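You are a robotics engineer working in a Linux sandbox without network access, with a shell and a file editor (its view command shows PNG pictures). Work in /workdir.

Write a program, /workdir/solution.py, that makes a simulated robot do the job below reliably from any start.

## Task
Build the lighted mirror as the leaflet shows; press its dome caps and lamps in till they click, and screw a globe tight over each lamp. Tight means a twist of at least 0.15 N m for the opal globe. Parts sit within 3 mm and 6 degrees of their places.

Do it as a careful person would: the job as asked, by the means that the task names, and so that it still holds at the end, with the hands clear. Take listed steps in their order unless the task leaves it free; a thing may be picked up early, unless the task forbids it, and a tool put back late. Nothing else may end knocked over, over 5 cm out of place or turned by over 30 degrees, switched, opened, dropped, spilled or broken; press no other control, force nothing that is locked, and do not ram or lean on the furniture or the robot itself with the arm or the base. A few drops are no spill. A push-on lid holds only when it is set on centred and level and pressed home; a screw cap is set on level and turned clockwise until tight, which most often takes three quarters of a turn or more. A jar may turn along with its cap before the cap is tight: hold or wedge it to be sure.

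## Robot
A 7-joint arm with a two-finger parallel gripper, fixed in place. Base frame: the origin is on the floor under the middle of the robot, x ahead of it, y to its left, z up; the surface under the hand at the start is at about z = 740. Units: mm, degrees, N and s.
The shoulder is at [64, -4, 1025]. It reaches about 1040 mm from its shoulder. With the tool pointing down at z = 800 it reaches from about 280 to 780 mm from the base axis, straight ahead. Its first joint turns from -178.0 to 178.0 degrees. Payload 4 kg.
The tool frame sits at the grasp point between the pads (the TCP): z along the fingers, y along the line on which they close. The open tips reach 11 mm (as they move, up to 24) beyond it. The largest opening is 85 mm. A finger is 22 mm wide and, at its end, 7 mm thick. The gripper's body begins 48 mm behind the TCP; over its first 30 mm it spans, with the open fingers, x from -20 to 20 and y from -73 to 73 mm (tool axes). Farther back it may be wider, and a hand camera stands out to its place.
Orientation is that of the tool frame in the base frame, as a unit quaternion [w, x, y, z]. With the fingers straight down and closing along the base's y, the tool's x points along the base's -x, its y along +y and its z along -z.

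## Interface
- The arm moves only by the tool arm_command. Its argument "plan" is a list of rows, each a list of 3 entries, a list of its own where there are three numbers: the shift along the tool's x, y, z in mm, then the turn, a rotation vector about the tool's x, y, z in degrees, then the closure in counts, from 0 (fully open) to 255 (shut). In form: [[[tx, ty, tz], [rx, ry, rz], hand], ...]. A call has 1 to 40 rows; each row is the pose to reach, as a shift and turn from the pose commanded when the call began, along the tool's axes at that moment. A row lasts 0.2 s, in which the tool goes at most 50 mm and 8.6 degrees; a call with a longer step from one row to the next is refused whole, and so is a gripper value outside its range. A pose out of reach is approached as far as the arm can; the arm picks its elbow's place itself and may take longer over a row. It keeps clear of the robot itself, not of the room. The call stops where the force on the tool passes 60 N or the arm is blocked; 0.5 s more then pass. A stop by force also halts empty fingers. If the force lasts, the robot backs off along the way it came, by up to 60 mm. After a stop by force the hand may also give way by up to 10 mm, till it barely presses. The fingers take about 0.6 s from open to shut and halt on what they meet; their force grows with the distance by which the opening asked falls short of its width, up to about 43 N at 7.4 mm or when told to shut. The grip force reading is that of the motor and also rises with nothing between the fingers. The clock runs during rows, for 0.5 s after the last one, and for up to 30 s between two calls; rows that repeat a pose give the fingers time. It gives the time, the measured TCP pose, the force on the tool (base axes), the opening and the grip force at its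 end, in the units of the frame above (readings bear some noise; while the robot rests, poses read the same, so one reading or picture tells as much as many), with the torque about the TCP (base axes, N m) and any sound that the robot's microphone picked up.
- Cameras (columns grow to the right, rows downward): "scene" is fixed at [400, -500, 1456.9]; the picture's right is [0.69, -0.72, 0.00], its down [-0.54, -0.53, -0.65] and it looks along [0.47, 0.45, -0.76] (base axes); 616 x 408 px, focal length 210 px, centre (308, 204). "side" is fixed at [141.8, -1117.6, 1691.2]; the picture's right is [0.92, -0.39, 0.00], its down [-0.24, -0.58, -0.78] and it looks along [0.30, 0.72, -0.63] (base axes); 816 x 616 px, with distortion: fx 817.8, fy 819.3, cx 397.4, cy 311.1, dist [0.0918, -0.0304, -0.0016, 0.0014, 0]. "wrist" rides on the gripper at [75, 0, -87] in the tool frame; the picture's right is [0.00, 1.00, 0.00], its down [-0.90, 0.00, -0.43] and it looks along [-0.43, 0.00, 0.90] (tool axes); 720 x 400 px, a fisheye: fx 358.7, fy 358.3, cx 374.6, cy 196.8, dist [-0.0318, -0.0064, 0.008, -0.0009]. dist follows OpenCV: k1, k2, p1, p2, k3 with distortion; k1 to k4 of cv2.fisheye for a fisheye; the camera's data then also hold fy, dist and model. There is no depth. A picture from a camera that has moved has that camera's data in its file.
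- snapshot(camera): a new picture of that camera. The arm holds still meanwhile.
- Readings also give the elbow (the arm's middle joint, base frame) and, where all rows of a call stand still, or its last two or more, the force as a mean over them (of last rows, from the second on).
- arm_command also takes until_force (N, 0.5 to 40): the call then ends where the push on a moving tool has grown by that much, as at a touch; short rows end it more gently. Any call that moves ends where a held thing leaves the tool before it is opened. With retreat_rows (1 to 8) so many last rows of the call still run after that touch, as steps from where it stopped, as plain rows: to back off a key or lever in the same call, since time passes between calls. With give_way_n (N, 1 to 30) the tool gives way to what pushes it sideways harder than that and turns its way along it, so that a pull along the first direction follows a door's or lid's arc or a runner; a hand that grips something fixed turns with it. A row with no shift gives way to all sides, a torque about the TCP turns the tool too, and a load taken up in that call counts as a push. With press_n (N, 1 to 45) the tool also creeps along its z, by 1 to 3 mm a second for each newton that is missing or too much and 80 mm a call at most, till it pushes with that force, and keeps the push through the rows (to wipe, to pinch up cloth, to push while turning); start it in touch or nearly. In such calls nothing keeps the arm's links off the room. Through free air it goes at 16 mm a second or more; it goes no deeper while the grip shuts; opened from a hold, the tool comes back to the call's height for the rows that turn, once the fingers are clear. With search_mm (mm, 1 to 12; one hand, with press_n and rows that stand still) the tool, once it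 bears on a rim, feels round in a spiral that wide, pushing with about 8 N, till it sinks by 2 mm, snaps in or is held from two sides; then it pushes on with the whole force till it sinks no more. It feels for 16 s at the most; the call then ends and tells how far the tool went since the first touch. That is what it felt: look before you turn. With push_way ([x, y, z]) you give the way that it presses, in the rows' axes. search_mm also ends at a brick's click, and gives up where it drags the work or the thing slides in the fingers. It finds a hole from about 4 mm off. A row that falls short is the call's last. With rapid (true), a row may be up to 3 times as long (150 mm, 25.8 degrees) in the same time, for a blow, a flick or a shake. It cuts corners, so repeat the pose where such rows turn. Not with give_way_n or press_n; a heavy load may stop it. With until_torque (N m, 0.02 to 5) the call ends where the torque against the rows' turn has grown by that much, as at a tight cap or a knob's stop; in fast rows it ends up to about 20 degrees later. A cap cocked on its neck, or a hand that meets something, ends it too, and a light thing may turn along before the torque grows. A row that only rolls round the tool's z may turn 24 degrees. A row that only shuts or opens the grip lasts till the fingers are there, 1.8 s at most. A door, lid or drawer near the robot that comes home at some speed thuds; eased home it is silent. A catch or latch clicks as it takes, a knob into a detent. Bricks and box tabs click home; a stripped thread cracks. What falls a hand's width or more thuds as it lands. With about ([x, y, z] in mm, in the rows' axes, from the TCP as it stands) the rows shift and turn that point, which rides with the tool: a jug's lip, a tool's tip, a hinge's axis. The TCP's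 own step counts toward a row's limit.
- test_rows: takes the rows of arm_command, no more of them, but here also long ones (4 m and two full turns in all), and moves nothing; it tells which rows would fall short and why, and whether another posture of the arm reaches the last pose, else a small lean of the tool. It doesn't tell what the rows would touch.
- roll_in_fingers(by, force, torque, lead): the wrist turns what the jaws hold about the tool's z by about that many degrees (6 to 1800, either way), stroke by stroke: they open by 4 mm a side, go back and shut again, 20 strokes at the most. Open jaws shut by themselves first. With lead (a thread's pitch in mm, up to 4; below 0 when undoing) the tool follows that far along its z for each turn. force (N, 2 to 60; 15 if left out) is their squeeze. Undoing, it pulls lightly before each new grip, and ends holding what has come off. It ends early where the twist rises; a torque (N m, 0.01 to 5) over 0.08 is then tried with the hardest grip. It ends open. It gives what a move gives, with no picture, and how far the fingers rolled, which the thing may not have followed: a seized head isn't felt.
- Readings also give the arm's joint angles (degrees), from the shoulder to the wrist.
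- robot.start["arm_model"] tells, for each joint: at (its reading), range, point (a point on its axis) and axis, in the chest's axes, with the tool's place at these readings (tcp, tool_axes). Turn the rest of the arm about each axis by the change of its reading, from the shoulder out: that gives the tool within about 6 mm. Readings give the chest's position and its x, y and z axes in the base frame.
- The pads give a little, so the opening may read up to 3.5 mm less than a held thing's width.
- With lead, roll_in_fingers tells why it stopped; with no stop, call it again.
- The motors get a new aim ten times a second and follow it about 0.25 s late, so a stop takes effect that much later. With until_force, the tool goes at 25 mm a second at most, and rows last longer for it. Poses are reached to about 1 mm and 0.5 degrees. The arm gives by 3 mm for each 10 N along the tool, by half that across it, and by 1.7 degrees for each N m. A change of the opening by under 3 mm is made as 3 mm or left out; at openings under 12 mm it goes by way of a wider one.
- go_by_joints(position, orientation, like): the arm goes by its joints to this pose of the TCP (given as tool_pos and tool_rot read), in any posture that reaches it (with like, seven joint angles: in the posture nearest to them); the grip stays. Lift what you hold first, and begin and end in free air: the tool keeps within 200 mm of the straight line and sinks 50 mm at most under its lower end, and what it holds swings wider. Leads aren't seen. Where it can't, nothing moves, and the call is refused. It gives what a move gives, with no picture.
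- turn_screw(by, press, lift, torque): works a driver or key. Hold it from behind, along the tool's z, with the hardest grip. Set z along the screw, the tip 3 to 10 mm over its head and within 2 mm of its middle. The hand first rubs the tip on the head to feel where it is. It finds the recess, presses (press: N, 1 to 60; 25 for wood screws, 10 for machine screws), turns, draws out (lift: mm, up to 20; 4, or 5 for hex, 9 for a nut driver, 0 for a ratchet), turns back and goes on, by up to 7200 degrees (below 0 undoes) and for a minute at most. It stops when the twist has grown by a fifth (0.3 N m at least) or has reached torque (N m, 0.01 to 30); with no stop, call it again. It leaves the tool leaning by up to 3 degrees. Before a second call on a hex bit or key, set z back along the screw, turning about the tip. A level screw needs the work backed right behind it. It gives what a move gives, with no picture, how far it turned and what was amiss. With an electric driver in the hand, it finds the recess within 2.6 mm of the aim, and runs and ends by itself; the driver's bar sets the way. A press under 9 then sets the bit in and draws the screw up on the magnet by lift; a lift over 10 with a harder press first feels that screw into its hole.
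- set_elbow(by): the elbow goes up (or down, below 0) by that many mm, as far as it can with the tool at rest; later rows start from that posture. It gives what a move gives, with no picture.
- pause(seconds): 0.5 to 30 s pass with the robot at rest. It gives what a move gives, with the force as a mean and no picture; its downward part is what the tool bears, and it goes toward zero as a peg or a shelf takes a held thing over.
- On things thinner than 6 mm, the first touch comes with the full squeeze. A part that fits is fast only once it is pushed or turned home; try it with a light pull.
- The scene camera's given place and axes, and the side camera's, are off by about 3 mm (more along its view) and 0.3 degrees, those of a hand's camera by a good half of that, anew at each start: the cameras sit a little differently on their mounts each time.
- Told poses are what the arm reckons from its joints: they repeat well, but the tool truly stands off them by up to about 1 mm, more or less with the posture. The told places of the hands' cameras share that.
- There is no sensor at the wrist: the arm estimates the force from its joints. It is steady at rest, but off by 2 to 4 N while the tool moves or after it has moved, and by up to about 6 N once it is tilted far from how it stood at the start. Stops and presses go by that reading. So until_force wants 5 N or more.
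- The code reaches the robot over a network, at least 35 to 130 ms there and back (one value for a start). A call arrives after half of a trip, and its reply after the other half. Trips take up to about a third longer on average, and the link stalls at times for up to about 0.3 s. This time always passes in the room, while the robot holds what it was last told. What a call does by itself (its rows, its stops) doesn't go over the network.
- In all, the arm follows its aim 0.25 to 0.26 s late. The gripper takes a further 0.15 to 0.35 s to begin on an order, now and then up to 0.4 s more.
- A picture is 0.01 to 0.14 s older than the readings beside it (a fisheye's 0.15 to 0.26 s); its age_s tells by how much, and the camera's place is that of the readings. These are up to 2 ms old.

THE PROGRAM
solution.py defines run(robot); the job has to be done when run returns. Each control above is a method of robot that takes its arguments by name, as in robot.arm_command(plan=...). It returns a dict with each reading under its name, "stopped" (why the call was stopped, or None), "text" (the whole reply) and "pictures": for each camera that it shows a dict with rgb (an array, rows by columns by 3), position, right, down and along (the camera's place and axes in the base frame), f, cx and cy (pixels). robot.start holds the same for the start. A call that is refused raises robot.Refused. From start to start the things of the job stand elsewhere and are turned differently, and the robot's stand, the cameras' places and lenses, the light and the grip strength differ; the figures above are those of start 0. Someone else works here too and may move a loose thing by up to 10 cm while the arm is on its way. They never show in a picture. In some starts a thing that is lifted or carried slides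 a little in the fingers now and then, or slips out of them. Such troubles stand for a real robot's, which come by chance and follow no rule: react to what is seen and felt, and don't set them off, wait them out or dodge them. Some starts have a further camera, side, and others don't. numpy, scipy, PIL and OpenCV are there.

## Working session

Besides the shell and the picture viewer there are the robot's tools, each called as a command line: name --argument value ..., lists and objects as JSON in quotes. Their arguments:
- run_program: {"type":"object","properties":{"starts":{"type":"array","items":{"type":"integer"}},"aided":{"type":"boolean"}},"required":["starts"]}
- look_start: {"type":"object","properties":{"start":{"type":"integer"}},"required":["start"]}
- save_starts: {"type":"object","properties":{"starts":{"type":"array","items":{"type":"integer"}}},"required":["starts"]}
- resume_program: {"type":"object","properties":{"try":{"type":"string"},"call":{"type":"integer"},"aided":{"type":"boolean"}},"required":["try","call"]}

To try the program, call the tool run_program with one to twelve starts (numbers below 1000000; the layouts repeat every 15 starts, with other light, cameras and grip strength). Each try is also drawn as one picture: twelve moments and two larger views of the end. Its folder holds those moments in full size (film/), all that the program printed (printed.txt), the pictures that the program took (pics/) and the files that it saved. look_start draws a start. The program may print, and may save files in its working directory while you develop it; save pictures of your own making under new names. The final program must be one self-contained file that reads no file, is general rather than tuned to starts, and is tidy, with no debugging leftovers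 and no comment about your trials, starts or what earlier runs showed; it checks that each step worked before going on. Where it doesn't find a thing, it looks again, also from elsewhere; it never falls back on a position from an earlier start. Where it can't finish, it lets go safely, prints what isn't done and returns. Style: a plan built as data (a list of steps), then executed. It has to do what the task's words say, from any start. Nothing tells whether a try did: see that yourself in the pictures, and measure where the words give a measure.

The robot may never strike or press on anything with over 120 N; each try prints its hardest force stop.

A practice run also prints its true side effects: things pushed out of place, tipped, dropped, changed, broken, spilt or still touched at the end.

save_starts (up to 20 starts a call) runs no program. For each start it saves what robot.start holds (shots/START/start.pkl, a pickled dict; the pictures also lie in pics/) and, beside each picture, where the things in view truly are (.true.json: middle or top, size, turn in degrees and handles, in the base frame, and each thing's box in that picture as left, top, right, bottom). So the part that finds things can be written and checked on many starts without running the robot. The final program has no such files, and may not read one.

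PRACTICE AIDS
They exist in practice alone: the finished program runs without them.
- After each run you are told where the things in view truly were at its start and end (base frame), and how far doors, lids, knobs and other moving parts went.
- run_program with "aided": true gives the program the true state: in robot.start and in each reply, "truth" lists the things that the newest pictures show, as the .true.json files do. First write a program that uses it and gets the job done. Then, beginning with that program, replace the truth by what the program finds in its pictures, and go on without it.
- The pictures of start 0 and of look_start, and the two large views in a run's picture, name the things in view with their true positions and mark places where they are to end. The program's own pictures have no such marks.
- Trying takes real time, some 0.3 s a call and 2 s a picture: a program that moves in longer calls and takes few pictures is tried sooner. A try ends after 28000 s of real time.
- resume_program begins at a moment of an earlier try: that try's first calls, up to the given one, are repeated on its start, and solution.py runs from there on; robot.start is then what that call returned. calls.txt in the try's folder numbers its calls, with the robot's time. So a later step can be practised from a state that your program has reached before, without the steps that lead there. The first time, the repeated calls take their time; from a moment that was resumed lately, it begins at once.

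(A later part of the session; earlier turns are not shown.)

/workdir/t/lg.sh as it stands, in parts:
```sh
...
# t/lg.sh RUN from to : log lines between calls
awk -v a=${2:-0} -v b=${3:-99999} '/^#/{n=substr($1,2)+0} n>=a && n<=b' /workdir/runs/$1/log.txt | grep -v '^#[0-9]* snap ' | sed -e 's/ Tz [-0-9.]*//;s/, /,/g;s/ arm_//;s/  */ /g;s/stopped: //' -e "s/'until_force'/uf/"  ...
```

run_program --starts '[46,47,48,50,52,54,55,56,57,58,59]' --aided true

```text
start 46: the program ran to its end; ended at 3030 s after 2006 calls; force stops 0; side effects: none; picture: runs/022_start46/film.png
truly, at the start (base frame, mm): mirror frame middle [596.0, -106.0, 757.0], turned -90.0 degrees; mirror pane middle [595.0, -370.0, 767.0], turned -90.0 degrees; dome cap middle [586.0, -556.0, 747.0], turned -80.0 degrees; dome cap middle [473.0, -544.0, 747.0], turned -86.0 degrees; dome cap middle [387.0, -255.0, 747.0], turned 41.0 degrees; dome cap middle [802.0, -364.0, 747.0], turned -17.0 degrees; capsule lamp middle [680.0, 217.0, 755.0], turned -54.0 degrees; capsule lamp middle [736.0, 104.0, 747.0], turned -92.0 degrees; capsule lamp middle [492.0, 322.0, 747.0], turned -151.0 degrees; capsule lamp middle [471.0, 193.0, 747.0], turned 127.0 degrees; capsule lamp middle [622.0, 334.0, 747.0], turned -24.0 degrees; capsule lamp middle [476.0, 285.0, 751.0], turned -180.0 degrees; opal globe middle [605.0, 264.0, 771.0], turned -90.0 degrees; opal globe middle [605.0, 190.0, 771.0], turned -90.0 degrees; opal globe middle [693.0, 92.0, 771.0], turned 177.0 degrees; opal globe middle [697.0, 303.0, 771.0], turned -157.0 degrees
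truly, at the end (base frame, mm): mirror frame middle [596.0, -106.0, 757.0], turned -90.0 degrees; mirror pane middle [595.0, -106.0, 773.0], turned -90.0 degrees; dome cap middle [516.0, -166.0, 773.0], turned 14.0 degrees; dome cap middle [676.0, -46.0, 773.0], turned -51.0 degrees; dome cap middle [676.0, -166.0, 773.0], turned -122.0 degrees; dome cap middle [516.0, -46.0, 773.0], turned 103.0 degrees; capsule lamp middle [596.0, -220.0, 782.0], turned 90.0 degrees; capsule lamp middle [396.0, -178.0, 747.0], turned 180.0 degrees; capsule lamp middle [514.0, -220.0, 782.0], turned 89.0 degrees; capsule lamp middle [596.0, 8.0, 782.0], turned -91.0 degrees; capsule lamp middle [678.0, 8.0, 782.0], turned -91.0 degrees; capsule lamp middle [678.0, -220.0, 782.0], turned -90.0 degrees; opal globe middle [605.0, 264.0, 771.0], turned -90.0 degrees; opal globe middle [605.0, 190.0, 771.0], turned -90.0 degrees; opal globe middle [356.0, -344.0, 763.0], turned 162.0 degrees; opal globe middle [697.0, 303.0, 771.0], turned -157.0 degrees
Trouble: the dome cap is not where it was.
Trouble: drop.
Trouble: drop.
Trouble: drop.
Trouble: the hand has slid off the place.
Trouble: the arm stopped in row 23: the held thing left the tool; the commanded pose is now the measured one.
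Trouble: drop.
Trouble: what the hand held has slipped out.
Trouble: the arm stopped in row 5: the held thing left the tool; the commanded pose is now the measured one.
Trouble: could not get a good hold of a capsule lamp.
Trouble: could not get a good hold of a capsule lamp.
Trouble: could not get a good hold of a capsule lamp.
Trouble: could not get a good hold of a capsule lamp.
Trouble: could not get a good hold of a capsule lamp.
Trouble: could not get a good hold of a capsule lamp.
Not done: press in lamp 6; screw on globe 1; screw on globe 2; screw on globe 3; screw on globe 4; screw on globe 5; screw on globe 6.

start 47: the program ran to its end; ended at 2992 s after 1718 calls; force stops 1, the hardest at 61 N; side effects: none; picture: runs/022_start47/film.png
truly, at the start (base frame, mm): mirror frame middle [600.0, -5.0, 757.0], turned -90.0 degrees; mirror pane middle [595.0, -270.0, 767.0], turned -90.0 degrees; dome cap middle [619.0, -394.0, 755.0], turned 91.0 degrees; dome cap middle [419.0, -257.0, 747.0], turned 88.0 degrees; dome cap middle [601.0, -480.0, 747.0], turned -155.0 degrees; dome cap middle [409.0, -197.0, 747.0], turned -45.0 degrees; capsule lamp middle [429.0, 212.0, 747.0], turned 36.0 degrees; capsule lamp middle [519.0, 165.0, 751.0], turned -72.0 degrees; capsule lamp middle [472.0, 305.0, 747.0], turned 105.0 degrees; capsule lamp middle [628.0, 452.0, 747.0], turned 149.0 degrees; capsule lamp middle [440.0, 261.0, 747.0], turned -161.0 degrees; capsule lamp middle [672.0, 327.0, 755.0], turned -121.0 degrees; opal globe middle [605.0, 364.0, 771.0], turned -90.0 degrees; opal globe middle [605.0, 290.0, 771.0], turned -90.0 degrees; opal globe middle [532.0, 472.0, 763.0], turned 95.0 degrees; opal globe middle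 [356.0, 277.0, 763.0], turned 146.0 degrees
truly, at the end (base frame, mm): mirror frame middle [598.0, -6.0, 757.0], turned -90.0 degrees; mirror pane middle [598.0, -6.0, 773.0], turned -90.0 degrees; dome cap middle [678.0, -66.0, 773.0], turned 116.0 degrees; dome cap middle [679.0, 54.0, 773.0], turned 56.0 degrees; dome cap middle [519.0, 55.0, 773.0], turned 24.0 degrees; dome cap middle [518.0, -65.0, 773.0], turned 154.0 degrees; capsule lamp middle [598.0, -120.0, 782.0], turned 87.0 degrees; capsule lamp middle [516.0, -119.0, 782.0], turned -89.0 degrees; capsule lamp middle [599.0, 108.0, 782.0], turned 90.0 degrees; capsule lamp middle [517.0, 109.0, 782.0], turned -90.0 degrees; capsule lamp middle [680.0, -120.0, 782.0], turned 90.0 degrees; capsule lamp middle [681.0, 108.0, 782.0], turned 90.0 degrees; opal globe middle [598.0, -120.0, 789.0], turned 20.0 degrees; opal globe middle [681.0, 108.0, 789.0], turned 118.0 degrees; opal globe middle [516.0, -119.0, 789.0], turned 144.0 degrees; opal globe middle [680.0, -120.0, 789.0], turned -106.0 degrees
Trouble: drop.
Trouble: drop.
Trouble: the hand has slid off the place.
Trouble: the arm stopped in row 18: the force on the tool passed its limit at 61 N (the readings are from after the stop); the commanded pose is now the measured one.
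Trouble: it found no way there; nothing moved.
Trouble: it found no way there; nothing moved.
Trouble: it found no way there; nothing moved.
Trouble: it found no way there; nothing moved.
Trouble: the arm stopped in row 15: the held thing left the tool; the commanded pose is now the measured one.
Trouble: drop.
Trouble: no room for the fingers round the dome cap.
Trouble: no room for the fingers round the dome cap.
Trouble: the arm stopped in row 6: the held thing left the tool; the commanded pose is now the measured one.
Trouble: drop.
Trouble: the capsule lamp did not click.
Trouble: drop.
Trouble: drop.
The mirror is built.

start 48: the program ran to its end; ended at 2094 s after 1159 calls; force stops 0; side effects: none; picture: runs/022_start48/film.png
truly, at the start (base frame, mm): mirror frame middle [649.0, -152.0, 757.0], turned -85.0 degrees; mirror pane middle [662.0, -421.0, 767.0], turned -92.0 degrees; dome cap middle [747.0, -525.0, 755.0], turned -27.0 degrees; dome cap middle [453.0, -560.0, 747.0], turned 123.0 degrees; dome cap middle [428.0, -295.0, 747.0], turned 71.0 degrees; dome cap middle [548.0, -607.0, 747.0], turned 96.0 degrees; capsule lamp middle [729.0, 188.0, 755.0], turned -88.0 degrees; capsule lamp middle [474.0, 220.0, 747.0], turned -115.0 degrees; capsule lamp middle [548.0, 291.0, 747.0], turned -61.0 degrees; capsule lamp middle [500.0, 110.0, 747.0], turned -141.0 degrees; capsule lamp middle [547.0, 175.0, 755.0], turned -79.0 degrees; capsule lamp middle [510.0, 220.0, 747.0], turned 106.0 degrees; opal globe middle [655.0, 214.0, 771.0], turned -90.0 degrees; opal globe middle [655.0, 140.0, 771.0], turned -90.0 degrees; opal globe middle [387.0, 82.0, 763.0], turned 45.0 degrees; opal globe middle [375.0, -10.0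, 763.0], turned -92.0 degrees
truly, at the end (base frame, mm): mirror frame middle [647.0, -151.0, 757.0], turned -85.0 degrees; mirror pane middle [648.0, -152.0, 773.0], turned -85.0 degrees; dome cap middle [572.0, -218.0, 773.0], turned 144.0 degrees; dome cap middle [732.0, -204.0, 773.0], turned 175.0 degrees; dome cap middle [721.0, -85.0, 773.0], turned -87.0 degrees; dome cap middle [562.0, -99.0, 773.0], turned -167.0 degrees; capsule lamp middle [637.0, -38.0, 782.0], turned -85.0 degrees; capsule lamp middle [657.0, -265.0, 782.0], turned 95.0 degrees; capsule lamp middle [719.0, -31.0, 782.0], turned 95.0 degrees; capsule lamp middle [738.0, -258.0, 782.0], turned -86.0 degrees; capsule lamp middle [555.0, -45.0, 782.0], turned 94.0 degrees; capsule lamp middle [575.0, -272.0, 782.0], turned 95.0 degrees; opal globe middle [657.0, -265.0, 789.0], turned 121.0 degrees; opal globe middle [719.0, -31.0, 789.0], turned 174.0 degrees; opal globe middle [575.0, -272.0, 789.0], turned -124.0 degrees; opal globe middle [555.0, -45.0, 789.0], turned 23.0 degrees
Trouble: the arm stopped in row 7: the held thing left the tool; the commanded pose is now the measured one.
Trouble: drop.
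Trouble: drop.
Trouble: drop.
Trouble: drop.
Trouble: drop.
The mirror is built.

start 50: the program ran to its end; ended at 2276 s after 1388 calls; force stops 0; side effects: none; picture: runs/022_start50/film.png
truly, at the start (base frame, mm): mirror frame middle [433.0, -444.0, 757.0], turned -134.0 degrees; mirror pane middle [230.0, -612.0, 767.0], turned -135.0 degrees; dome cap middle [120.0, -495.0, 747.0], turned 119.0 degrees; dome cap middle [346.0, -757.0, 747.0], turned 107.0 degrees; dome cap middle [67.0, -675.0, 747.0], turned 2.0 degrees; dome cap middle [-19.0, -594.0, 747.0], turned 109.0 degrees; capsule lamp middle [490.0, -179.0, 751.0], turned 109.0 degrees; capsule lamp middle [780.0, -312.0, 747.0], turned 153.0 degrees; capsule lamp middle [655.0, -330.0, 755.0], turned -20.0 degrees; capsule lamp middle [523.0, -138.0, 747.0], turned 64.0 degrees; capsule lamp middle [484.0, -274.0, 747.0], turned -136.0 degrees; capsule lamp middle [594.0, -53.0, 747.0], turned 92.0 degrees; opal globe middle [685.0, -170.0, 771.0], turned -135.0 degrees; opal globe middle [633.0, -223.0, 771.0], turned -135.0 degrees; opal globe middle [596.0, -299.0, 771.0], turned -64.0 degrees; opal globe middle [866.0, -118.0, 761.0], turned -73.0 degrees
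truly, at the end (base frame, mm): mirror frame middle [432.0, -443.0, 757.0], turned -134.0 degrees; mirror pane middle [433.0, -443.0, 773.0], turned -134.0 degrees; dome cap middle [531.0, -455.0, 773.0], turned 1.0 degrees; dome cap middle [332.0, -430.0, 773.0], turned 148.0 degrees; dome cap middle [416.0, -344.0, 773.0], turned -57.0 degrees; dome cap middle [448.0, -541.0, 773.0], turned 126.0 degrees; capsule lamp middle [511.0, -360.0, 782.0], turned -133.0 degrees; capsule lamp middle [294.0, -468.0, 782.0], turned 46.0 degrees; capsule lamp middle [570.0, -417.0, 782.0], turned -133.0 degrees; capsule lamp middle [412.0, -582.0, 782.0], turned -134.0 degrees; capsule lamp middle [452.0, -303.0, 782.0], turned 44.0 degrees; capsule lamp middle [353.0, -525.0, 782.0], turned 46.0 degrees; opal globe middle [353.0, -525.0, 789.0], turned -84.0 degrees; opal globe middle [412.0, -582.0, 789.0], turned -38.0 degrees; opal globe middle [570.0, -417.0, 789.0], turned 3.0 degrees; opal globe middle [452.0, -303.0, 789.0], turned 82.0 degrees
Trouble: drop.
Trouble: no room for the fingers round the dome cap.
Trouble: what the hand held has slipped out.
Trouble: drop.
Trouble: drop.
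Trouble: drop.
Trouble: drop.
Trouble: the globe does not go over the lamp.
Trouble: drop.
Trouble: drop.
The mirror is built.

start 52: the program ran to its end; ended at 2511 s after 1521 calls; force stops 0; side effects: none; picture: runs/022_start52/film.png
truly, at the start (base frame, mm): mirror frame middle [569.0, -104.0, 757.0], turned -90.0 degrees; mirror pane middle [609.0, -372.0, 767.0], turned -89.0 degrees; dome cap middle [467.0, -372.0, 747.0], turned 13.0 degrees; dome cap middle [612.0, -475.0, 755.0], turned 128.0 degrees; dome cap middle [443.0, -564.0, 747.0], turned -26.0 degrees; dome cap middle [738.0, -450.0, 747.0], turned 159.0 degrees; capsule lamp middle [691.0, 220.0, 755.0], turned 180.0 degrees; capsule lamp middle [443.0, 183.0, 747.0], turned -129.0 degrees; capsule lamp middle [755.0, 233.0, 747.0], turned -97.0 degrees; capsule lamp middle [501.0, 341.0, 747.0], turned 46.0 degrees; capsule lamp middle [756.0, 164.0, 747.0], turned 151.0 degrees; capsule lamp middle [653.0, 209.0, 755.0], turned 22.0 degrees; opal globe middle [605.0, 264.0, 771.0], turned -90.0 degrees; opal globe middle [605.0, 190.0, 771.0], turned -90.0 degrees; opal globe middle [347.0, 156.0, 763.0], turned 77.0 degrees; opal globe middle [699.0, 296.0, 771.0], turned -173.0 degrees
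truly, at the end (base frame, mm): mirror frame middle [567.0, -103.0, 757.0], turned -91.0 degrees; mirror pane middle [567.0, -102.0, 773.0], turned -91.0 degrees; dome cap middle [487.0, -162.0, 773.0], turned 5.0 degrees; dome cap middle [647.0, -164.0, 773.0], turned -145.0 degrees; dome cap middle [648.0, -44.0, 773.0], turned 158.0 degrees; dome cap middle [488.0, -42.0, 773.0], turned 96.0 degrees; capsule lamp middle [651.0, 10.0, 782.0], turned -92.0 degrees; capsule lamp middle [569.0, 11.0, 782.0], turned -91.0 degrees; capsule lamp middle [648.0, -218.0, 782.0], turned 89.0 degrees; capsule lamp middle [487.0, 12.0, 782.0], turned -91.0 degrees; capsule lamp middle [484.0, -216.0, 782.0], turned 89.0 degrees; capsule lamp middle [566.0, -217.0, 782.0], turned 88.0 degrees; opal globe middle [651.0, 10.0, 789.0], turned 18.0 degrees; opal globe middle [648.0, -218.0, 789.0], turned 59.0 degrees; opal globe middle [484.0, -216.0, 789.0], turned -86.0 degrees; opal globe middle [487.0, 12.0, 789.0], turned -64.0 degrees
Trouble: drop.
Trouble: no room for the fingers round the dome cap.
Trouble: drop.
Trouble: no room for the fingers round the capsule lamp.
Trouble: drop.
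Trouble: no room for the fingers round the capsule lamp.
Trouble: no room for the fingers round the capsule lamp.
Trouble: the capsule lamp is not where it was.
Trouble: no room for the fingers round the capsule lamp.
Trouble: no room for the fingers round the capsule lamp.
Trouble: no room for the fingers round the capsule lamp.
Trouble: no room for the fingers round the capsule lamp.
Trouble: drop.
Trouble: drop.
The mirror is built.

start 54: the program ran to its end; ended at 2125 s after 1183 calls; force stops 0; side effects: none; picture: runs/022_start54/film.png
truly, at the start (base frame, mm): mirror frame middle [600.0, 45.0, 757.0], turned -90.0 degrees; mirror pane middle [607.0, -250.0, 767.0], turned -90.0 degrees; dome cap middle [423.0, -92.0, 747.0], turned 117.0 degrees; dome cap middle [470.0, -420.0, 747.0], turned -106.0 degrees; dome cap middle [412.0, -356.0, 747.0], turned 97.0 degrees; dome cap middle [391.0, -137.0, 747.0], turned 170.0 degrees; capsule lamp middle [588.0, 291.0, 755.0], turned 104.0 degrees; capsule lamp middle [547.0, 366.0, 755.0], turned -89.0 degrees; capsule lamp middle [507.0, 230.0, 755.0], turned 73.0 degrees; capsule lamp middle [455.0, 71.0, 747.0], turned -100.0 degrees; capsule lamp middle [461.0, 393.0, 747.0], turned 95.0 degrees; capsule lamp middle [777.0, 374.0, 747.0], turned -85.0 degrees; opal globe middle [605.0, 414.0, 771.0], turned -90.0 degrees; opal globe middle [605.0, 340.0, 771.0], turned -90.0 degrees; opal globe middle [332.0, 408.0, 763.0], turned 55.0 degrees; opal globe middle [719.0, 513.0, 763.0], turned 111.0 degrees
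truly, at the end (base frame, mm): mirror frame middle [599.0, 45.0, 757.0], turned -89.0 degrees; mirror pane middle [599.0, 45.0, 773.0], turned -89.0 degrees; dome cap middle [518.0, 104.0, 773.0], turned -152.0 degrees; dome cap middle [678.0, 105.0, 773.0], turned 123.0 degrees; dome cap middle [679.0, -15.0, 773.0], turned -112.0 degrees; dome cap middle [519.0, -16.0, 773.0], turned -69.0 degrees; capsule lamp middle [600.0, -69.0, 782.0], turned 90.0 degrees; capsule lamp middle [682.0, -69.0, 782.0], turned 91.0 degrees; capsule lamp middle [598.0, 159.0, 782.0], turned -89.0 degrees; capsule lamp middle [518.0, -70.0, 782.0], turned 92.0 degrees; capsule lamp middle [680.0, 159.0, 782.0], turned -90.0 degrees; capsule lamp middle [516.0, 158.0, 782.0], turned -89.0 degrees; opal globe middle [518.0, -70.0, 789.0], turned -130.0 degrees; opal globe middle [600.0, -69.0, 789.0], turned -8.0 degrees; opal globe middle [682.0, -69.0, 789.0], turned -86.0 degrees; opal globe middle [516.0, 158.0, 789.0], turned -170.0 degrees
Trouble: drop.
Trouble: no room for the fingers round the dome cap.
Trouble: no room for the fingers round the dome cap.
Trouble: no room for the fingers round the dome cap.
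Trouble: drop.
Trouble: the capsule lamp did not click.
Trouble: the capsule lamp did not click.
Trouble: drop.
The mirror is built.

start 55: the program ran to its end; ended at 2125 s after 1249 calls; force stops 0; side effects: none; picture: runs/022_start55/film.png
truly, at the start (base frame, mm): mirror frame middle [600.0, -5.0, 757.0], turned -90.0 degrees; mirror pane middle [595.0, -270.0, 767.0], turned -90.0 degrees; dome cap middle [806.0, -308.0, 747.0], turned -100.0 degrees; dome cap middle [450.0, -472.0, 747.0], turned 51.0 degrees; dome cap middle [426.0, -143.0, 747.0], turned -32.0 degrees; dome cap middle [458.0, -423.0, 747.0], turned -159.0 degrees; capsule lamp middle [553.0, 279.0, 755.0], turned -22.0 degrees; capsule lamp middle [588.0, 267.0, 755.0], turned -93.0 degrees; capsule lamp middle [445.0, 395.0, 747.0], turned 45.0 degrees; capsule lamp middle [457.0, 368.0, 747.0], turned -22.0 degrees; capsule lamp middle [458.0, 58.0, 747.0], turned 83.0 degrees; capsule lamp middle [463.0, 289.0, 747.0], turned 97.0 degrees; opal globe middle [605.0, 364.0, 771.0], turned -90.0 degrees; opal globe middle [605.0, 290.0, 771.0], turned -90.0 degrees; opal globe middle [870.0, 221.0, 763.0], turned 142.0 degrees; opal globe middle [837.0, 362.0, 763.0], turned -116.0 degrees
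truly, at the end (base frame, mm): mirror frame middle [598.0, -6.0, 757.0], turned -90.0 degrees; mirror pane middle [599.0, -5.0, 773.0], turned -90.0 degrees; dome cap middle [518.0, 55.0, 773.0], turned 156.0 degrees; dome cap middle [518.0, -65.0, 773.0], turned 177.0 degrees; dome cap middle [678.0, 54.0, 773.0], turned 107.0 degrees; capsule lamp middle [516.0, -119.0, 782.0], turned 89.0 degrees; capsule lamp middle [599.0, 108.0, 782.0], turned -91.0 degrees; capsule lamp middle [681.0, 108.0, 782.0], turned -91.0 degrees; capsule lamp middle [680.0, -120.0, 782.0], turned -90.0 degrees; capsule lamp middle [517.0, 109.0, 782.0], turned -92.0 degrees; capsule lamp middle [598.0, -120.0, 782.0], turned 88.0 degrees; opal globe middle [680.0, -120.0, 789.0], turned -130.0 degrees; opal globe middle [681.0, 108.0, 789.0], turned 120.0 degrees; opal globe middle [516.0, -119.0, 789.0], turned -155.0 degrees; opal globe middle [517.0, 109.0, 789.0], turned 84.0 degrees; opal globe middle [599.0, 108.0, 789.0], turned 45.0 degrees
Trouble: drop.
Trouble: drop.
Trouble: drop.
Trouble: the dome cap did not click.
Trouble: the arm stopped in row 14: the held thing left the tool; the commanded pose is now the measured one.
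Trouble: drop.
Trouble: drop.
The mirror is built.

start 56: the program ran to its end; ended at 1324 s after 816 calls; force stops 0; side effects: none; picture: runs/022_start56/film.png
truly, at the start (base frame, mm): mirror frame middle [569.0, 41.0, 757.0], turned -88.0 degrees; mirror pane middle [595.0, -220.0, 767.0], turned -90.0 degrees; dome cap middle [727.0, -137.0, 747.0], turned -135.0 degrees; dome cap middle [578.0, -395.0, 747.0], turned -145.0 degrees; dome cap middle [405.0, -160.0, 747.0], turned -139.0 degrees; dome cap middle [821.0, -280.0, 747.0], turned -57.0 degrees; capsule lamp middle [656.0, 228.0, 755.0], turned 47.0 degrees; capsule lamp middle [597.0, 229.0, 755.0], turned -142.0 degrees; capsule lamp middle [477.0, 466.0, 747.0], turned 119.0 degrees; capsule lamp middle [586.0, 290.0, 755.0], turned 88.0 degrees; capsule lamp middle [460.0, 393.0, 747.0], turned 66.0 degrees; capsule lamp middle [725.0, 232.0, 747.0], turned -9.0 degrees; opal globe middle [605.0, 414.0, 771.0], turned -90.0 degrees; opal globe middle [605.0, 340.0, 771.0], turned -90.0 degrees; opal globe middle [844.0, 328.0, 763.0], turned -154.0 degrees; opal globe middle [531.0, 521.0, 763.0], turned -108.0 degrees
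truly, at the end (base frame, mm): mirror frame middle [493.0, 10.0, 757.0], turned -78.0 degrees; mirror pane middle [493.0, 10.0, 773.0], turned -78.0 degrees; dome cap middle [583.0, -32.0, 773.0], turned -49.0 degrees; dome cap middle [402.0, 52.0, 773.0], turned -22.0 degrees; dome cap middle [558.0, 85.0, 774.0], turned -121.0 degrees; dome cap middle [428.0, -324.0, 747.0], turned -63.0 degrees; capsule lamp middle [656.0, 228.0, 755.0], turned 47.0 degrees; capsule lamp middle [597.0, 229.0, 755.0], turned -142.0 degrees; capsule lamp middle [477.0, 466.0, 747.0], turned 119.0 degrees; capsule lamp middle [586.0, 290.0, 755.0], turned 88.0 degrees; capsule lamp middle [460.0, 393.0, 747.0], turned 66.0 degrees; capsule lamp middle [725.0, 232.0, 747.0], turned -9.0 degrees; opal globe middle [605.0, 414.0, 771.0], turned -90.0 degrees; opal globe middle [605.0, 340.0, 771.0], turned -90.0 degrees; opal globe middle [844.0, 328.0, 763.0], turned -154.0 degrees; opal globe middle [531.0, 521.0, 763.0], turned -108.0 degrees
Trouble: drop.
Trouble: the hand has slid off the place.
Trouble: drop.
Trouble: the arm stopped in row 7: the held thing left the tool; the commanded pose is now the measured one.
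Trouble: no room for the fingers round the dome cap.
Trouble: the arm stopped in row 11: the held thing left the tool; the commanded pose is now the measured one.
Trouble: the arm stopped in row 12: the held thing left the tool; the commanded pose is now the measured one.
Trouble: the arm stopped in row 22: the held thing left the tool; the commanded pose is now the measured one.
Trouble: the hand has slid off the place.
Trouble: drop.
Trouble: the hand has slid off the place.
Trouble: the arm stopped in row 4: the held thing left the tool; the commanded pose is now the measured one.
Trouble: the frame is not where it was.
Trouble: the arm stopped in row 5: the held thing left the tool; the commanded pose is now the measured one.
Trouble: the arm stopped in row 9: the held thing left the tool; the commanded pose is now the measured one.
Not done: press in dome cap 3; press in dome cap 4; press in lamp 1; press in lamp 2; press in lamp 3; press in lamp 4; press in lamp 5; press in lamp 6; screw on globe 1; screw on globe 2; screw on globe 3; screw on globe 4; screw on globe 5; screw on globe 6.

start 57: the program ran to its end; ended at 1979 s after 1146 calls; force stops 0; side effects: none; picture: runs/022_start57/film.png
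truly, at the start (base frame, mm): mirror frame middle [600.0, 45.0, 757.0], turned -90.0 degrees; mirror pane middle [595.0, -220.0, 767.0], turned -90.0 degrees; dome cap middle [421.0, -209.0, 747.0], turned 144.0 degrees; dome cap middle [644.0, -419.0, 747.0], turned 21.0 degrees; dome cap middle [503.0, -448.0, 747.0], turned 33.0 degrees; dome cap middle [674.0, -381.0, 747.0], turned 42.0 degrees; capsule lamp middle [498.0, 299.0, 755.0], turned 61.0 degrees; capsule lamp middle [690.0, 430.0, 755.0], turned -63.0 degrees; capsule lamp middle [739.0, 328.0, 747.0], turned 69.0 degrees; capsule lamp middle [447.0, 305.0, 747.0], turned 92.0 degrees; capsule lamp middle [456.0, 410.0, 747.0], turned -134.0 degrees; capsule lamp middle [453.0, 122.0, 747.0], turned 126.0 degrees; opal globe middle [605.0, 414.0, 771.0], turned -90.0 degrees; opal globe middle [605.0, 340.0, 771.0], turned -90.0 degrees; opal globe middle [600.0, 240.0, 771.0], turned 52.0 degrees; opal globe middle [362.0, 190.0, 763.0], turned -163.0 degrees
truly, at the end (base frame, mm): mirror frame middle [599.0, 45.0, 757.0], turned -90.0 degrees; mirror pane middle [598.0, 46.0, 773.0], turned -90.0 degrees; dome cap middle [679.0, 105.0, 773.0], turned -179.0 degrees; dome cap middle [519.0, -15.0, 773.0], turned -159.0 degrees; dome cap middle [679.0, -15.0, 773.0], turned 33.0 degrees; dome cap middle [519.0, 105.0, 773.0], turned -123.0 degrees; capsule lamp middle [516.0, -69.0, 782.0], turned -91.0 degrees; capsule lamp middle [517.0, 159.0, 782.0], turned 89.0 degrees; capsule lamp middle [598.0, -69.0, 782.0], turned 88.0 degrees; capsule lamp middle [681.0, 159.0, 782.0], turned 90.0 degrees; capsule lamp middle [599.0, 159.0, 782.0], turned -90.0 degrees; opal globe middle [516.0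, -69.0, 789.0], turned 19.0 degrees; opal globe middle [598.0, -69.0, 789.0], turned -28.0 degrees; opal globe middle [680.0, -69.0, 789.0], turned -89.0 degrees; opal globe middle [599.0, 159.0, 789.0], turned 23.0 degrees; opal globe middle [681.0, 159.0, 789.0], turned 0.0 degrees
Trouble: drop.
Trouble: no room for the fingers round the dome cap.
Trouble: what the hand held has slipped out.
Trouble: drop.
Trouble: drop.
Trouble: drop.
The mirror is built.

start 58: the program ran to its end; ended at 3794 s after 2349 calls; force stops 0; side effects: none; picture: runs/022_start58/film.png
truly, at the start (base frame, mm): mirror frame middle [564.0, -111.0, 757.0], turned -91.0 degrees; mirror pane middle [601.0, -381.0, 767.0], turned -90.0 degrees; dome cap middle [372.0, -413.0, 747.0], turned 22.0 degrees; dome cap middle [633.0, -501.0, 755.0], turned -6.0 degrees; dome cap middle [494.0, -485.0, 755.0], turned 56.0 degrees; dome cap middle [458.0, -411.0, 747.0], turned 0.0 degrees; capsule lamp middle [836.0, 169.0, 747.0], turned -24.0 degrees; capsule lamp middle [676.0, 288.0, 755.0], turned -137.0 degrees; capsule lamp middle [765.0, 293.0, 747.0], turned -153.0 degrees; capsule lamp middle [458.0, 175.0, 747.0], turned -95.0 degrees; capsule lamp middle [673.0, 46.0, 747.0], turned 98.0 degrees; capsule lamp middle [496.0, 173.0, 755.0], turned 16.0 degrees; opal globe middle [605.0, 264.0, 771.0], turned -90.0 degrees; opal globe middle [605.0, 190.0, 771.0], turned -90.0 degrees; opal globe middle [682.0, 141.0, 771.0], turned -81.0 degrees; opal globe middle [585.0, 355.0, 763.0], turned -78.0 degrees
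truly, at the end (base frame, mm): mirror frame middle [588.0, -103.0, 757.0], turned -96.0 degrees; mirror pane middle [587.0, -104.0, 773.0], turned -96.0 degrees; dome cap middle [662.0, -171.0, 773.0], turned -43.0 degrees; dome cap middle [502.0, -155.0, 773.0], turned -27.0 degrees; dome cap middle [515.0, -36.0, 773.0], turned -148.0 degrees; dome cap middle [674.0, -52.0, 773.0], turned 72.0 degrees; capsule lamp middle [600.0, 10.0, 782.0], turned 85.0 degrees; capsule lamp middle [658.0, -225.0, 782.0], turned 85.0 degrees; capsule lamp middle [518.0, 18.0, 782.0], turned 84.0 degrees; capsule lamp middle [576.0, -217.0, 782.0], turned 83.0 degrees; capsule lamp middle [681.0, 2.0, 782.0], turned 81.0 degrees; capsule lamp middle [495.0, -208.0, 782.0], turned 83.0 degrees; opal globe middle [658.0, -225.0, 789.0], turned 50.0 degrees; opal globe middle [576.0, -217.0, 789.0], turned 157.0 degrees; opal globe middle [495.0, -208.0, 789.0], turned -6.0 degrees; opal globe middle [600.0, 10.0, 789.0], turned -32.0 degrees
Trouble: drop.
Trouble: the hand has slid off the place.
Trouble: the arm stopped in row 6: the held thing left the tool; the commanded pose is now the measured one.
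Trouble: no room for the fingers round the dome cap.
Trouble: no room for the fingers round the dome cap.
Trouble: the frame is not where it was.
Trouble: the arm stopped in row 5: the held thing left the tool; the commanded pose is now the measured one.
Trouble: no room for the fingers round the dome cap.
Trouble: the arm stopped in row 8: the held thing left the tool; the commanded pose is now the measured one.
Trouble: the arm stopped in row 13: the held thing left the tool; the commanded pose is now the measured one.
Trouble: the dome cap did not click.
Trouble: drop.
Trouble: what the hand held has slipped out.
Trouble: what the hand held has slipped out.
Trouble: what the hand held has slipped out.
Trouble: drop.
Trouble: drop.
Trouble: drop.
Trouble: drop.
Trouble: the globe does not go over the lamp.
Trouble: the globe does not go over the lamp.
Trouble: the opal globe is not where it was.
Trouble: the globe does not go over the lamp.
The mirror is built.

start 59: the program ran to its end; ended at 2618 s after 1566 calls; force stops 0; side effects: none; picture: runs/022_start59/film.png
truly, at the start (base frame, mm): mirror frame middle [597.0, -103.0, 757.0], turned -93.0 degrees; mirror pane middle [595.0, -370.0, 767.0], turned -90.0 degrees; dome cap middle [403.0, -548.0, 747.0], turned -164.0 degrees; dome cap middle [307.0, -416.0, 747.0], turned -89.0 degrees; dome cap middle [533.0, -507.0, 755.0], turned 15.0 degrees; dome cap middle [851.0, -434.0, 747.0], turned -13.0 degrees; capsule lamp middle [492.0, 323.0, 747.0], turned 100.0 degrees; capsule lamp middle [609.0, 367.0, 747.0], turned 47.0 degrees; capsule lamp middle [611.0, 318.0, 747.0], turned -163.0 degrees; capsule lamp middle [454.0, 335.0, 747.0], turned -166.0 degrees; capsule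 lamp middle [553.0, 345.0, 747.0], turned 119.0 degrees; capsule lamp middle [662.0, 244.0, 755.0], turned 33.0 degrees; opal globe middle [605.0, 264.0, 771.0], turned -90.0 degrees; opal globe middle [605.0, 190.0, 771.0], turned -90.0 degrees; opal globe middle [838.0, 99.0, 761.0], turned 27.0 degrees; opal globe middle [849.0, 165.0, 763.0], turned -30.0 degrees
truly, at the end (base frame, mm): mirror frame middle [595.0, -103.0, 757.0], turned -93.0 degrees; mirror pane middle [596.0, -103.0, 773.0], turned -93.0 degrees; dome cap middle [678.0, -48.0, 773.0], turned -44.0 degrees; dome cap middle [512.0, -159.0, 773.0], turned 13.0 degrees; dome cap middle [672.0, -167.0, 773.0], turned 42.0 degrees; dome cap middle [518.0, -39.0, 773.0], turned 148.0 degrees; capsule lamp middle [589.0, -217.0, 782.0], turned 86.0 degrees; capsule lamp middle [683.0, 6.0, 782.0], turned 87.0 degrees; capsule lamp middle [601.0, 11.0, 782.0], turned 87.0 degrees; capsule lamp middle [519.0, 15.0, 782.0], turned 85.0 degrees; capsule lamp middle [507.0, -213.0, 782.0], turned -94.0 degrees; capsule lamp middle [671.0, -221.0, 782.0], turned -92.0 degrees; opal globe middle [671.0, -221.0, 789.0], turned 125.0 degrees; opal globe middle [589.0, -217.0, 789.0], turned 2.0 degrees; opal globe middle [519.0, 15.0, 789.0], turned -16.0 degrees; opal globe middle [507.0, -213.0, 789.0], turned 167.0 degrees
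Trouble: the arm stopped in row 8: the held thing left the tool; the commanded pose is now the measured one.
Trouble: drop.
Trouble: drop.
Trouble: drop.
Trouble: drop.
Trouble: the capsule lamp did not click.
Trouble: drop.
Trouble: drop.
Trouble: the opal globe is not where it was.
Trouble: the globe does not go over the lamp.
The mirror is built.
```

```bash
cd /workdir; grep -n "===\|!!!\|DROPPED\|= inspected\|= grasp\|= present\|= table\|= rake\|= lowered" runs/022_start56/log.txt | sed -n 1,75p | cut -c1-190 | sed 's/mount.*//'
```

```text
1:=== STEP lay_pane None call 0
36:= table [568.4  42.  740. ] [('dome cap', 4, 4), ('capsule lamp', 6, 6), ('opal globe', 6, 6)] [] 
47:= lowered 0.6 [-0.1 -0. ]
56:= lowered 0.0 [-0.2  0.1]
62:=== STEP press_in dome cap call 48
67:= inspected dome cap [-170.  -196.1    7. ] tilt 0.0 like 1.00 dTRUE [-0.4 -0.3  0. ] tilt 0 yaw -139.0
68:= grasp 0.63 at [-169.2 -194.8   26.4] head -121 pitch 0 open 33 hold [ 1.5  -0.   19.44] alpha 0.0 skew 0.0 roll -60.0 True
74:= lowered 0.1 [0.  0.1]
85:= present (80, 60) at [78.7 60.7 53.2] head -29 pitch 0
88:= DROPPED at hover dome cap [78.5 60.8 67.5]
89:!!! TROUBLE drop
117:= table [568.7  42.3 740. ] [('dome cap', 3, 4), ('capsule lamp', 6, 6), ('opal globe', 6, 6)] [] 
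122:= inspected dome cap [  -4.7 -437.4    7. ] tilt 0.0 like 1.00 dTRUE [ 0.2 -0.   0. ] tilt 0 yaw -145.0
123:= grasp 0.66 at [  -4.7 -437.4   26.4] head 28 pitch 0 open 33 hold [ 0.    0.   19.44] alpha -0.0 skew 0.0 roll -30.0 True
129:= lowered -0.2 [-0.3 -0.4]
140:= present (80, 60) at [79.8 60.1 52.9] head -60 pitch 0
142:= lowered 14.4 [0.2 0.5]
145:!!! TROUBLE the hand has slid off the place
150:= lowered 1.5 [-0.5 -0.2]
179:= table [568.7  42.2 740. ] [('dome cap', 4, 4), ('capsule lamp', 6, 6), ('opal globe', 6, 6)] [] 
184:= inspected dome cap [-203.9  357.9    7. ] tilt 0.0 like 1.00 dTRUE [-0.4 -0.2  0. ] tilt 0 yaw -169.0
185:= grasp 0.84 at [-205.2  357.2   26.4] head 28 pitch 0 open 33 hold [ 1.5  -0.   19.44] alpha -0.0 skew 0.0 roll -30.0 True
191:= lowered 0.1 [-0.5 -0. ]
200:= DROPPED dome cap [-7.5 67.  92.7]
201:!!! TROUBLE drop
230:= table [569.2  41.2 740. ] [('dome cap', 4, 4), ('capsule lamp', 6, 6), ('opal globe', 6, 6)] [] 
235:= inspected dome cap [-6.9 68.7 31.4] tilt 0.0 like 0.89 dTRUE [ 0.  -1.4 -1.6] tilt 0 yaw -109.0
236:= grasp 1.01 at [-7.2 70.2 50.9] head -76 pitch 0 open 33 hold [ 1.5  0.  19.5] alpha 0.0 skew 0.0 roll 75.0 True
242:= lowered -0.4 [0.1 0.1]
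253:= present (-80, 60) at [-81.9  59.9  53. ] head 0 pitch 0
255:= lowered -1.0 [-0.7 -0.2]
257:= lowered -0.9 [-1.1 -0.3]
260:=== STEP press_in dome cap call 249
265:= inspected dome cap [80.1 60.1 33. ] tilt 0.0 like 0.97 dTRUE [-0.2  0.  -1. ] tilt 0 yaw -43.0
266:= grasp 0.63 at [80.4 58.6 52.4] head 103 pitch 0 open 33 hold [ 1.5   0.   19.44] alpha 0.0 skew 0.0 roll 75.0 True
272:= lowered 0.3 [-0.4  0.2]
279:!!! TROUBLE the arm stopped in row 7: the held thing left the tool; the commanded pose is now the measured one
308:= table [576.7  47.1 740. ] [('dome cap', 3, 3), ('capsule lamp', 6, 6), ('opal globe', 6, 6)] [] 
313:= inspected dome cap [80.  58.9 24.3] tilt 0.0 like 1.00 dTRUE [-0.2  0.2 -9.7] tilt 0 yaw -54.0
314:= grasp inf False
315:!!! TROUBLE no room for the fingers round the dome cap
343:= table [576.8  47.  740. ] [('dome cap', 3, 3), ('capsule lamp', 6, 6), ('opal globe', 6, 6)] [] 
348:= inspected dome cap [ 147.1 -186.3    7. ] tilt 0.0 like 1.00 dTRUE [0.1 0.4 0. ] tilt 0 yaw -135.0
349:= grasp 1.53 at [ 149.8 -187.    27.7] head -16 pitch 7 open 25 hold [-5.46 -0.   20.13] alpha 7.5 skew 0.0 roll 15.0 True
355:= lowered 0.2 [0.3 0.2]
366:= present (80, -60) at [ 81.3 -57.5  54.8] head 59 pitch 7
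368:= lowered 0.3 [ 0.2 -0.3]
370:= lowered -1.5 [0.4 0. ]
373:=== STEP press_in dome cap call 370
378:= inspected dome cap [80.5 60.  33. ] tilt 0.0 like 1.00 dTRUE [-0.2  0.4 -1. ] tilt 0 yaw -54.0
379:= grasp 0.63 at [80.8 58.6 52.4] head 104 pitch 0 open 33 hold [ 1.5   0.   19.44] alpha 0.0 skew 0.0 roll 75.0 True
385:= lowered -0.1 [-0.1 -0.2]
392:!!! TROUBLE the arm stopped in row 11: the held thing left the tool; the commanded pose is now the measured one
421:= table [586.4  52.5 740. ] [('dome cap', 2, 2), ('capsule lamp', 6, 6), ('opal globe', 6, 6)] [] 
426:= inspected dome cap [79.5 58.3 33. ] tilt 0.0 like 0.99 dTRUE [-0.3 -0.  -1. ] tilt 0 yaw -73.0
427:= grasp 0.63 at [79.9 56.8 52.4] head 104 pitch 0 open 33 hold [ 1.5   0.   19.44] alpha 0.0 skew 0.0 roll 75.0 True
433:= lowered 0.1 [0.3 0.3]
440:!!! TROUBLE the arm stopped in row 12: the held thing left the tool; the commanded pose is now the measured one
469:= table [595.1  56.1 740. ] [('dome cap', 2, 2), ('capsule lamp', 6, 6), ('opal globe', 6, 6)] [] 
474:= inspected dome cap [80.4 59.7 33. ] tilt 0.0 like 0.99 dTRUE [-0.7 -0.3 -1. ] tilt 0 yaw -93.0
475:= grasp 0.69 at [80.1 58.2 52.4] head 75 pitch 0 open 33 hold [ 1.5  -0.   19.44] alpha 0.0 skew 0.0 roll -75.0 True
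481:= lowered -0.4 [ 0.3 -0.1]
492:!!! TROUBLE the arm stopped in row 22: the held thing left the tool; the commanded pose is now the measured one
521:= table [602.   60.1 740. ] [('dome cap', 1, 2), ('capsule lamp', 6, 6), ('opal globe', 6, 6)] [] 
527:= inspected dome cap [ 222.6 -336.6    7. ] tilt 0.0 like 1.00 dTRUE [-2.1 -0.2  0. ] tilt 0 yaw -57.0
528:= grasp 2.61 at [ 223.6 -336.9   28.5] head -14 pitch 14 open 33 hold [-6.62 -0.   20.45] alpha 15.0 skew 0.0 roll 15.0 True
534:= lowered -0.3 [ 0.3 -0.2]
550:= present (80, 60) at [81.6 60.6 55.5] head 14 pitch 14
552:= lowered 13.6 [-0.1 -0.4]
555:!!! TROUBLE the hand has slid off the place
561:= lowered -2.1 [-0.3 -0. ]
595:= table [602.4  60.5 740. ] [('dome cap', 2, 2), ('capsule lamp', 6, 6), ('opal globe', 6, 6)] [] 
601:= inspected dome cap [82.6 57.6 32.5] tilt 0.0 like 0.68 dTRUE [ 2.  -2.4 -1.5] tilt 0 yaw -143.0
602:= grasp 0.71 at [82.6 59.1 52. ] head -88 pitch 0 open 33 hold [ 1.5   0.   19.44] alpha -0.0 skew 0.0 roll -90.0 True
608:= lowered -0.1 [-0.2  0.1]
```

```bash
cd /workdir && for s in 47 50 52 54 57 58; do echo "--- $s"; grep -B3 "TROUBLE no room\|TROUBLE what the hand" runs/022_start$s/log.txt | grep "= inspected\|TROUBLE\|= grasp" | cut -c1-150; done; grep -h "DROPPED" runs/022_start52/log.txt
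```

```text
--- 47
= inspected dome cap [ 81.7 -59.9  25.5] tilt 0.0 like 0.94 dTRUE [ 0.9  0.2 -8.5] tilt 0 yaw -94.0
= grasp inf False
!!! TROUBLE no room for the fingers round the dome cap
= inspected dome cap [ 78.6 -60.7  25.2] tilt 0.0 like 0.96 dTRUE [ 0.4 -0.4 -8.8] tilt 0 yaw -94.0
= grasp inf False
!!! TROUBLE no room for the fingers round the dome cap
--- 50
= inspected dome cap [79.8 59.7 25. ] tilt 0.0 like 0.98 dTRUE [-0.2 -0.2 -9. ] tilt 0 yaw -123.0
= grasp inf False
!!! TROUBLE no room for the fingers round the dome cap
!!! TROUBLE what the hand held has slipped out
--- 52
= inspected dome cap [80.4 60.3 24.7] tilt 0.0 like 0.98 dTRUE [-0.1  0.7 -9.3] tilt 0 yaw 69.0
= grasp inf False
!!! TROUBLE no room for the fingers round the dome cap
= inspected capsule lamp [ 32.9 -82.5  24.3] tilt 84.9 like 0.70 dTRUE [-1.5  6.3 -4.7] tilt 90 yaw 121.0
= grasp inf False
!!! TROUBLE no room for the fingers round the capsule lamp
= inspected capsule lamp [ 35.2 -80.2  24.4] tilt 85.8 like 0.70 dTRUE [-1.8  5.8 -4.6] tilt 90 yaw 121.0
= grasp inf False
!!! TROUBLE no room for the fingers round the capsule lamp
= inspected capsule lamp [ 33.7 -82.4  23.6] tilt 83.8 like 0.69 dTRUE [-1.6  6.2 -5.4] tilt 90 yaw 121.0
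= grasp inf False
!!! TROUBLE no room for the fingers round the capsule lamp
= inspected capsule lamp [ 33.8 -83.   25.6] tilt 81.5 like 0.65 dTRUE [-1.8  5.5 -3.4] tilt 90 yaw 121.0
= grasp inf False
!!! TROUBLE no room for the fingers round the capsule lamp
= inspected capsule lamp [ 32.9 -81.6  23.1] tilt 80.4 like 0.66 dTRUE [-1.5  7.3 -5.9] tilt 90 yaw 121.0
= grasp inf False
!!! TROUBLE no room for the fingers round the capsule lamp
= inspected capsule lamp [ 36.6 -80.4  23.2] tilt 101.0 like 0.67 dTRUE [ 1.1  8.3 -5.8] tilt 90 yaw 121.0
= grasp inf False
!!! TROUBLE no room for the fingers round the capsule lamp
= inspected capsule lamp [ 32.7 -83.5  25.8] tilt 84.1 like 0.68 dTRUE [-1.7  5.6 -3.2] tilt 90 yaw 121.0
= grasp inf False
!!! TROUBLE no room for the fingers round the capsule lamp
--- 54
= inspected dome cap [80.8 59.3 24.9] tilt 0.0 like 0.99 dTRUE [ 0.4 -1.  -9.1] tilt 0 yaw -132.0
= grasp inf False
!!! TROUBLE no room for the fingers round the dome cap
= inspected dome cap [79.7 59.1 24.9] tilt 0.0 like 0.99 dTRUE [ 0.5 -1.  -9.1] tilt 0 yaw -132.0
= grasp inf False
!!! TROUBLE no room for the fingers round the dome cap
= inspected dome cap [79.  59.3 25.1] tilt 0.0 like 0.98 dTRUE [ 0.4 -1.1 -8.9] tilt 0 yaw -132.0
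= grasp inf False
!!! TROUBLE no room for the fingers round the dome cap
--- 57
= inspected dome cap [79.2 59.  24.6] tilt 0.0 like 0.99 dTRUE [ 0.7  0.1 -9.4] tilt 0 yaw -89.0
= grasp inf False
!!! TROUBLE no room for the fingers round the dome cap
!!! TROUBLE what the hand held has slipped out
--- 58
= inspected dome cap [80.1 60.2 26.1] tilt 0.0 like 0.97 dTRUE [-0.7 -0.5 -6.9] tilt 0 yaw 78.0
= grasp inf False
!!! TROUBLE no room for the fingers round the dome cap
= inspected dome cap [80.8 60.  26.1] tilt 0.0 like 0.98 dTRUE [-0.6 -0.6 -6.9] tilt 0 yaw 78.0
= grasp inf False
!!! TROUBLE no room for the fingers round the dome cap
= inspected dome cap [80.4 59.1 26. ] tilt 0.0 like 0.98 dTRUE [-0.5 -0.6 -7. ] tilt 0 yaw 114.0
= grasp inf False
!!! TROUBLE no room for the fingers round the dome cap
!!! TROUBLE what the hand held has slipped out
!!! TROUBLE what the hand held has slipped out
!!! TROUBLE what the hand held has slipped out
= DROPPED at hover dome cap [78.5 62.6 68.8]
= DROPPED capsule lamp [  73.4 -130.7   84.6]
= DROPPED at hover capsule lamp [  68.9 -126.6   77.5]
= DROPPED at hover opal globe [  82.2 -113.8   98.3]
= DROPPED opal globe [ 32.2 246.2 115.5]
```

```bash
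cd /workdir && n=$(grep -n "passed its limit" runs/022_start47/log.txt | head -1 | cut -d: -f1); sed -n "$((n-22)),$((n+22))p" runs/022_start47/log.txt | grep -v " snap " | sed -e 's/ Tz [-0-9.]*//;s/, /,/g;s/ arm_//;s/  */ /g' | cut -c1-200
```

```text
= grasp 1.10 at [-206.2 -246.5 26.4] head -89 pitch 0 open 33 hold [ 1.5 0. 19.44] alpha -0.0 skew 0.0 roll -90.0 True
#240 5 t 421.0 r846 [394.2,-250.3,806.1] F [0.0,0.2,0.5] w 34.3 j [-47,36,-15,110,14,36,-66]
= refine dome cap [-208.3 -246.6 7. ] tilt 0.0 like 0.99 dTRUE [-0.2 3.1 0. ] tilt 180 yaw 160.0 moved [-2.1 1.4 0. ]
#242 3 t 422.5 r850 [392.0,-248.0,796.9] F [1.3,-0.4,0.3] w 34.3 j [-47,36,-14,111,15,34,-67]
#243 12 {'until_force': 7.0} t 425.5 r853 [392.1,-248.4,766.4] F [0.2,0.1,-0.4] w 34.3 j [-46,40,-13,112,17,30,-69]
= lowered -0.0 [0.3 0. ]
#244 1 t 426.8 r855 [392.1,-248.4,766.3] F [0.3,0.0,-0.4] w 16.1 j [-46,40,-13,112,17,30,-69]
#245 5 t 428.4 r859 [391.8,-248.3,811.6] F [0.3,1.4,-0.2] w 16.1 j [-48,35,-15,110,14,37,-66]
= truth-hold in tool axes [ 3.2 -0.2 0.2] tilt 179 (mine 0.2) yaw 160.0 (mine 0.2)
= held hold [ 1.59 0. 19.4 ] alpha -0.0 skew 0.0 roll -90.0
#248 11 t 431.6 r868 [681.9,-63.1,814.6] F [-0.3,0.6,0.2] w 16.1 j [-8,55,-5,61,5,64,-117]
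= truth-hold in tool axes [ 4.1 -0. -1.8] tilt 180 (mine 0.3) yaw 131.0 (mine -30.1)
= frame fit 0.92 [-0.62 -1.12 0.78] [-0.16 0.07 -0.12] dTRUE [ -0. 0.1 -16.2] tilt 0 yaw -90.0
#250 3 t 433.1 r873 [681.1,-64.7,807.3] F [0.2,1.1,1.5] w 16.1 j [-8,56,-5,62,5,63,-117]
= present (80,-60) at [ 80.6 -58.1 53.3] head -119 pitch 0
#251 13 {'until_force': 7.0} t 436.2 r879 [680.9,-63.8,797.8] F [-0.3,1.0,1.7] w 16.1 j [-8,56,-5,62,5,62,-117] stopped in row 12: TOUCH
= lowered 4.5 [ 0.6 -0.4]
#252 23 {'until_force': 26} t 441.5 r892 [683.0,-67.0,790.0] F [-6.4,-1.7,25.8] w 15.6 j [-8,57,-4,63,4,60,-117]
= lowered -7.8 [ 2.5 -3.4]
#253 30 {'until_force': 38} t 445.7 r904 [684.4,-67.1,790.1] F [-0.8,0.7,4.1] w 15.6 j [-8,57,-4,62,4,61,-116] stops so far: 1,the hardest at 61 N stopped in row 18: the force on the tool passed its l
!!! TROUBLE the arm stopped in row 18: the force on the tool passed its limit at 61 N (the readings are from after the stop); the commanded pose is now the measured one
#254 5 t 447.3 r908 [684.8,-66.8,828.9] F [-0.8,0.2,-0.5] w 15.6 j [-8,55,-4,60,3,65,-116] stops so far: 1,the hardest at 61 N
= rest 2.98 at [-198. -274.5 26.4] head -119 pitch 0
#256 11 t 453.3 r923 [399.9,-278.5,796.9] F [0.3,0.7,-0.5] w 15.6 j [-44,38,-7,106,7,36,-88] stops so far: 1,the hardest at 61 N
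#257 16 {'until_force': 7.0} t 457.1 r928 [401.1,-278.4,764.2] F [0.0,0.7,1.2] w 15.6 j [-43,41,-6,107,7,32,-87] stops so far: 1,the hardest at 61 N stopped in row 16: TOUCH
= lowered -2.2 [0.3 0.2]
#258 3 t 458.4 r931 [401.2,-278.5,764.2] F [0.0,0.8,1.0] w 15.6 j [-43,41,-6,107,7,32,-87] stops so far: 1,the hardest at 61 N
#259 1 t 459.6 r932 [401.2,-278.5,764.2] F [-0.1,1.4,0.8] w 29.3 j [-43,41,-6,107,7,32,-87] stops so far: 1,the hardest at 61 N
#260 6 t 461.5 r934 [401.3,-278.7,814.5] F [-0.7,1.0,-0.6] w 29.7 j [-44,36,-6,106,6,39,-86] stops so far: 1,the hardest at 61 N
#262 26 t 467.6 r941 [335.8,462.6,1017.4] F [1.0,-0.6,0.9] w 85.1 j [30,40,-58,72,35,80,-25] stops so far: 1,the hardest at 61 N
#263 go_b 0 t 471.5 r945 [336.6,462.2,1017.5] F [-0.2,0.3,0.2] w 85.1 j [66,29,12,74,-6,73,5] stops so far: 1,the hardest at 61 N
#266 10 t 474.5 r950 [363.0,164.7,1017.6] F [0.3,-0.5,0.5] w 85.1 j [49,3,22,109,-2,63,2] stops so far: 1,the hardest at 61 N
#269 11 t 477.6 r955 [364.3,-164.0,1018.2] F [0.6,0.5,0.1] w 85.1 j [23,4,56,110,-4,63,6] stops so far: 1,the hardest at 61 N
#271 set_ 0 {'by': 300} t 478.8 r958 [364.2,-163.9,1018.2] F [0.7,0.4,0.0] w 85.1 j [23,4,56,110,-4,63,6] out of reach,approached as far as the arm can: row 1 stops so far: 1,the hardest at 61 N
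#273 10 t 481.6 r962 [337.7,-461.3,1018.4] F [1.8,0.8,-0.6] w 84.7 j [-28,36,57,75,-32,80,24] stops so far: 1,the hardest at 61 N
#275 set_ 0 {'by': 300} t 483.5 r965 [337.7,-461.5,1018.8] F [-0.1,1.6,-0.5] w 85.1 j [-41,31,32,74,-17,74,13] out of reach,approached as far as the arm can: row 1 stops so far: 1,the hardest at 61 N
#277 7 t 485.7 r968 [499.5,-397.6,1027.8] F [0.4,0.5,-1.8] w 85.1 j [-26,27,26,80,-16,56,11] stops so far: 1,the hardest at 61 N
```

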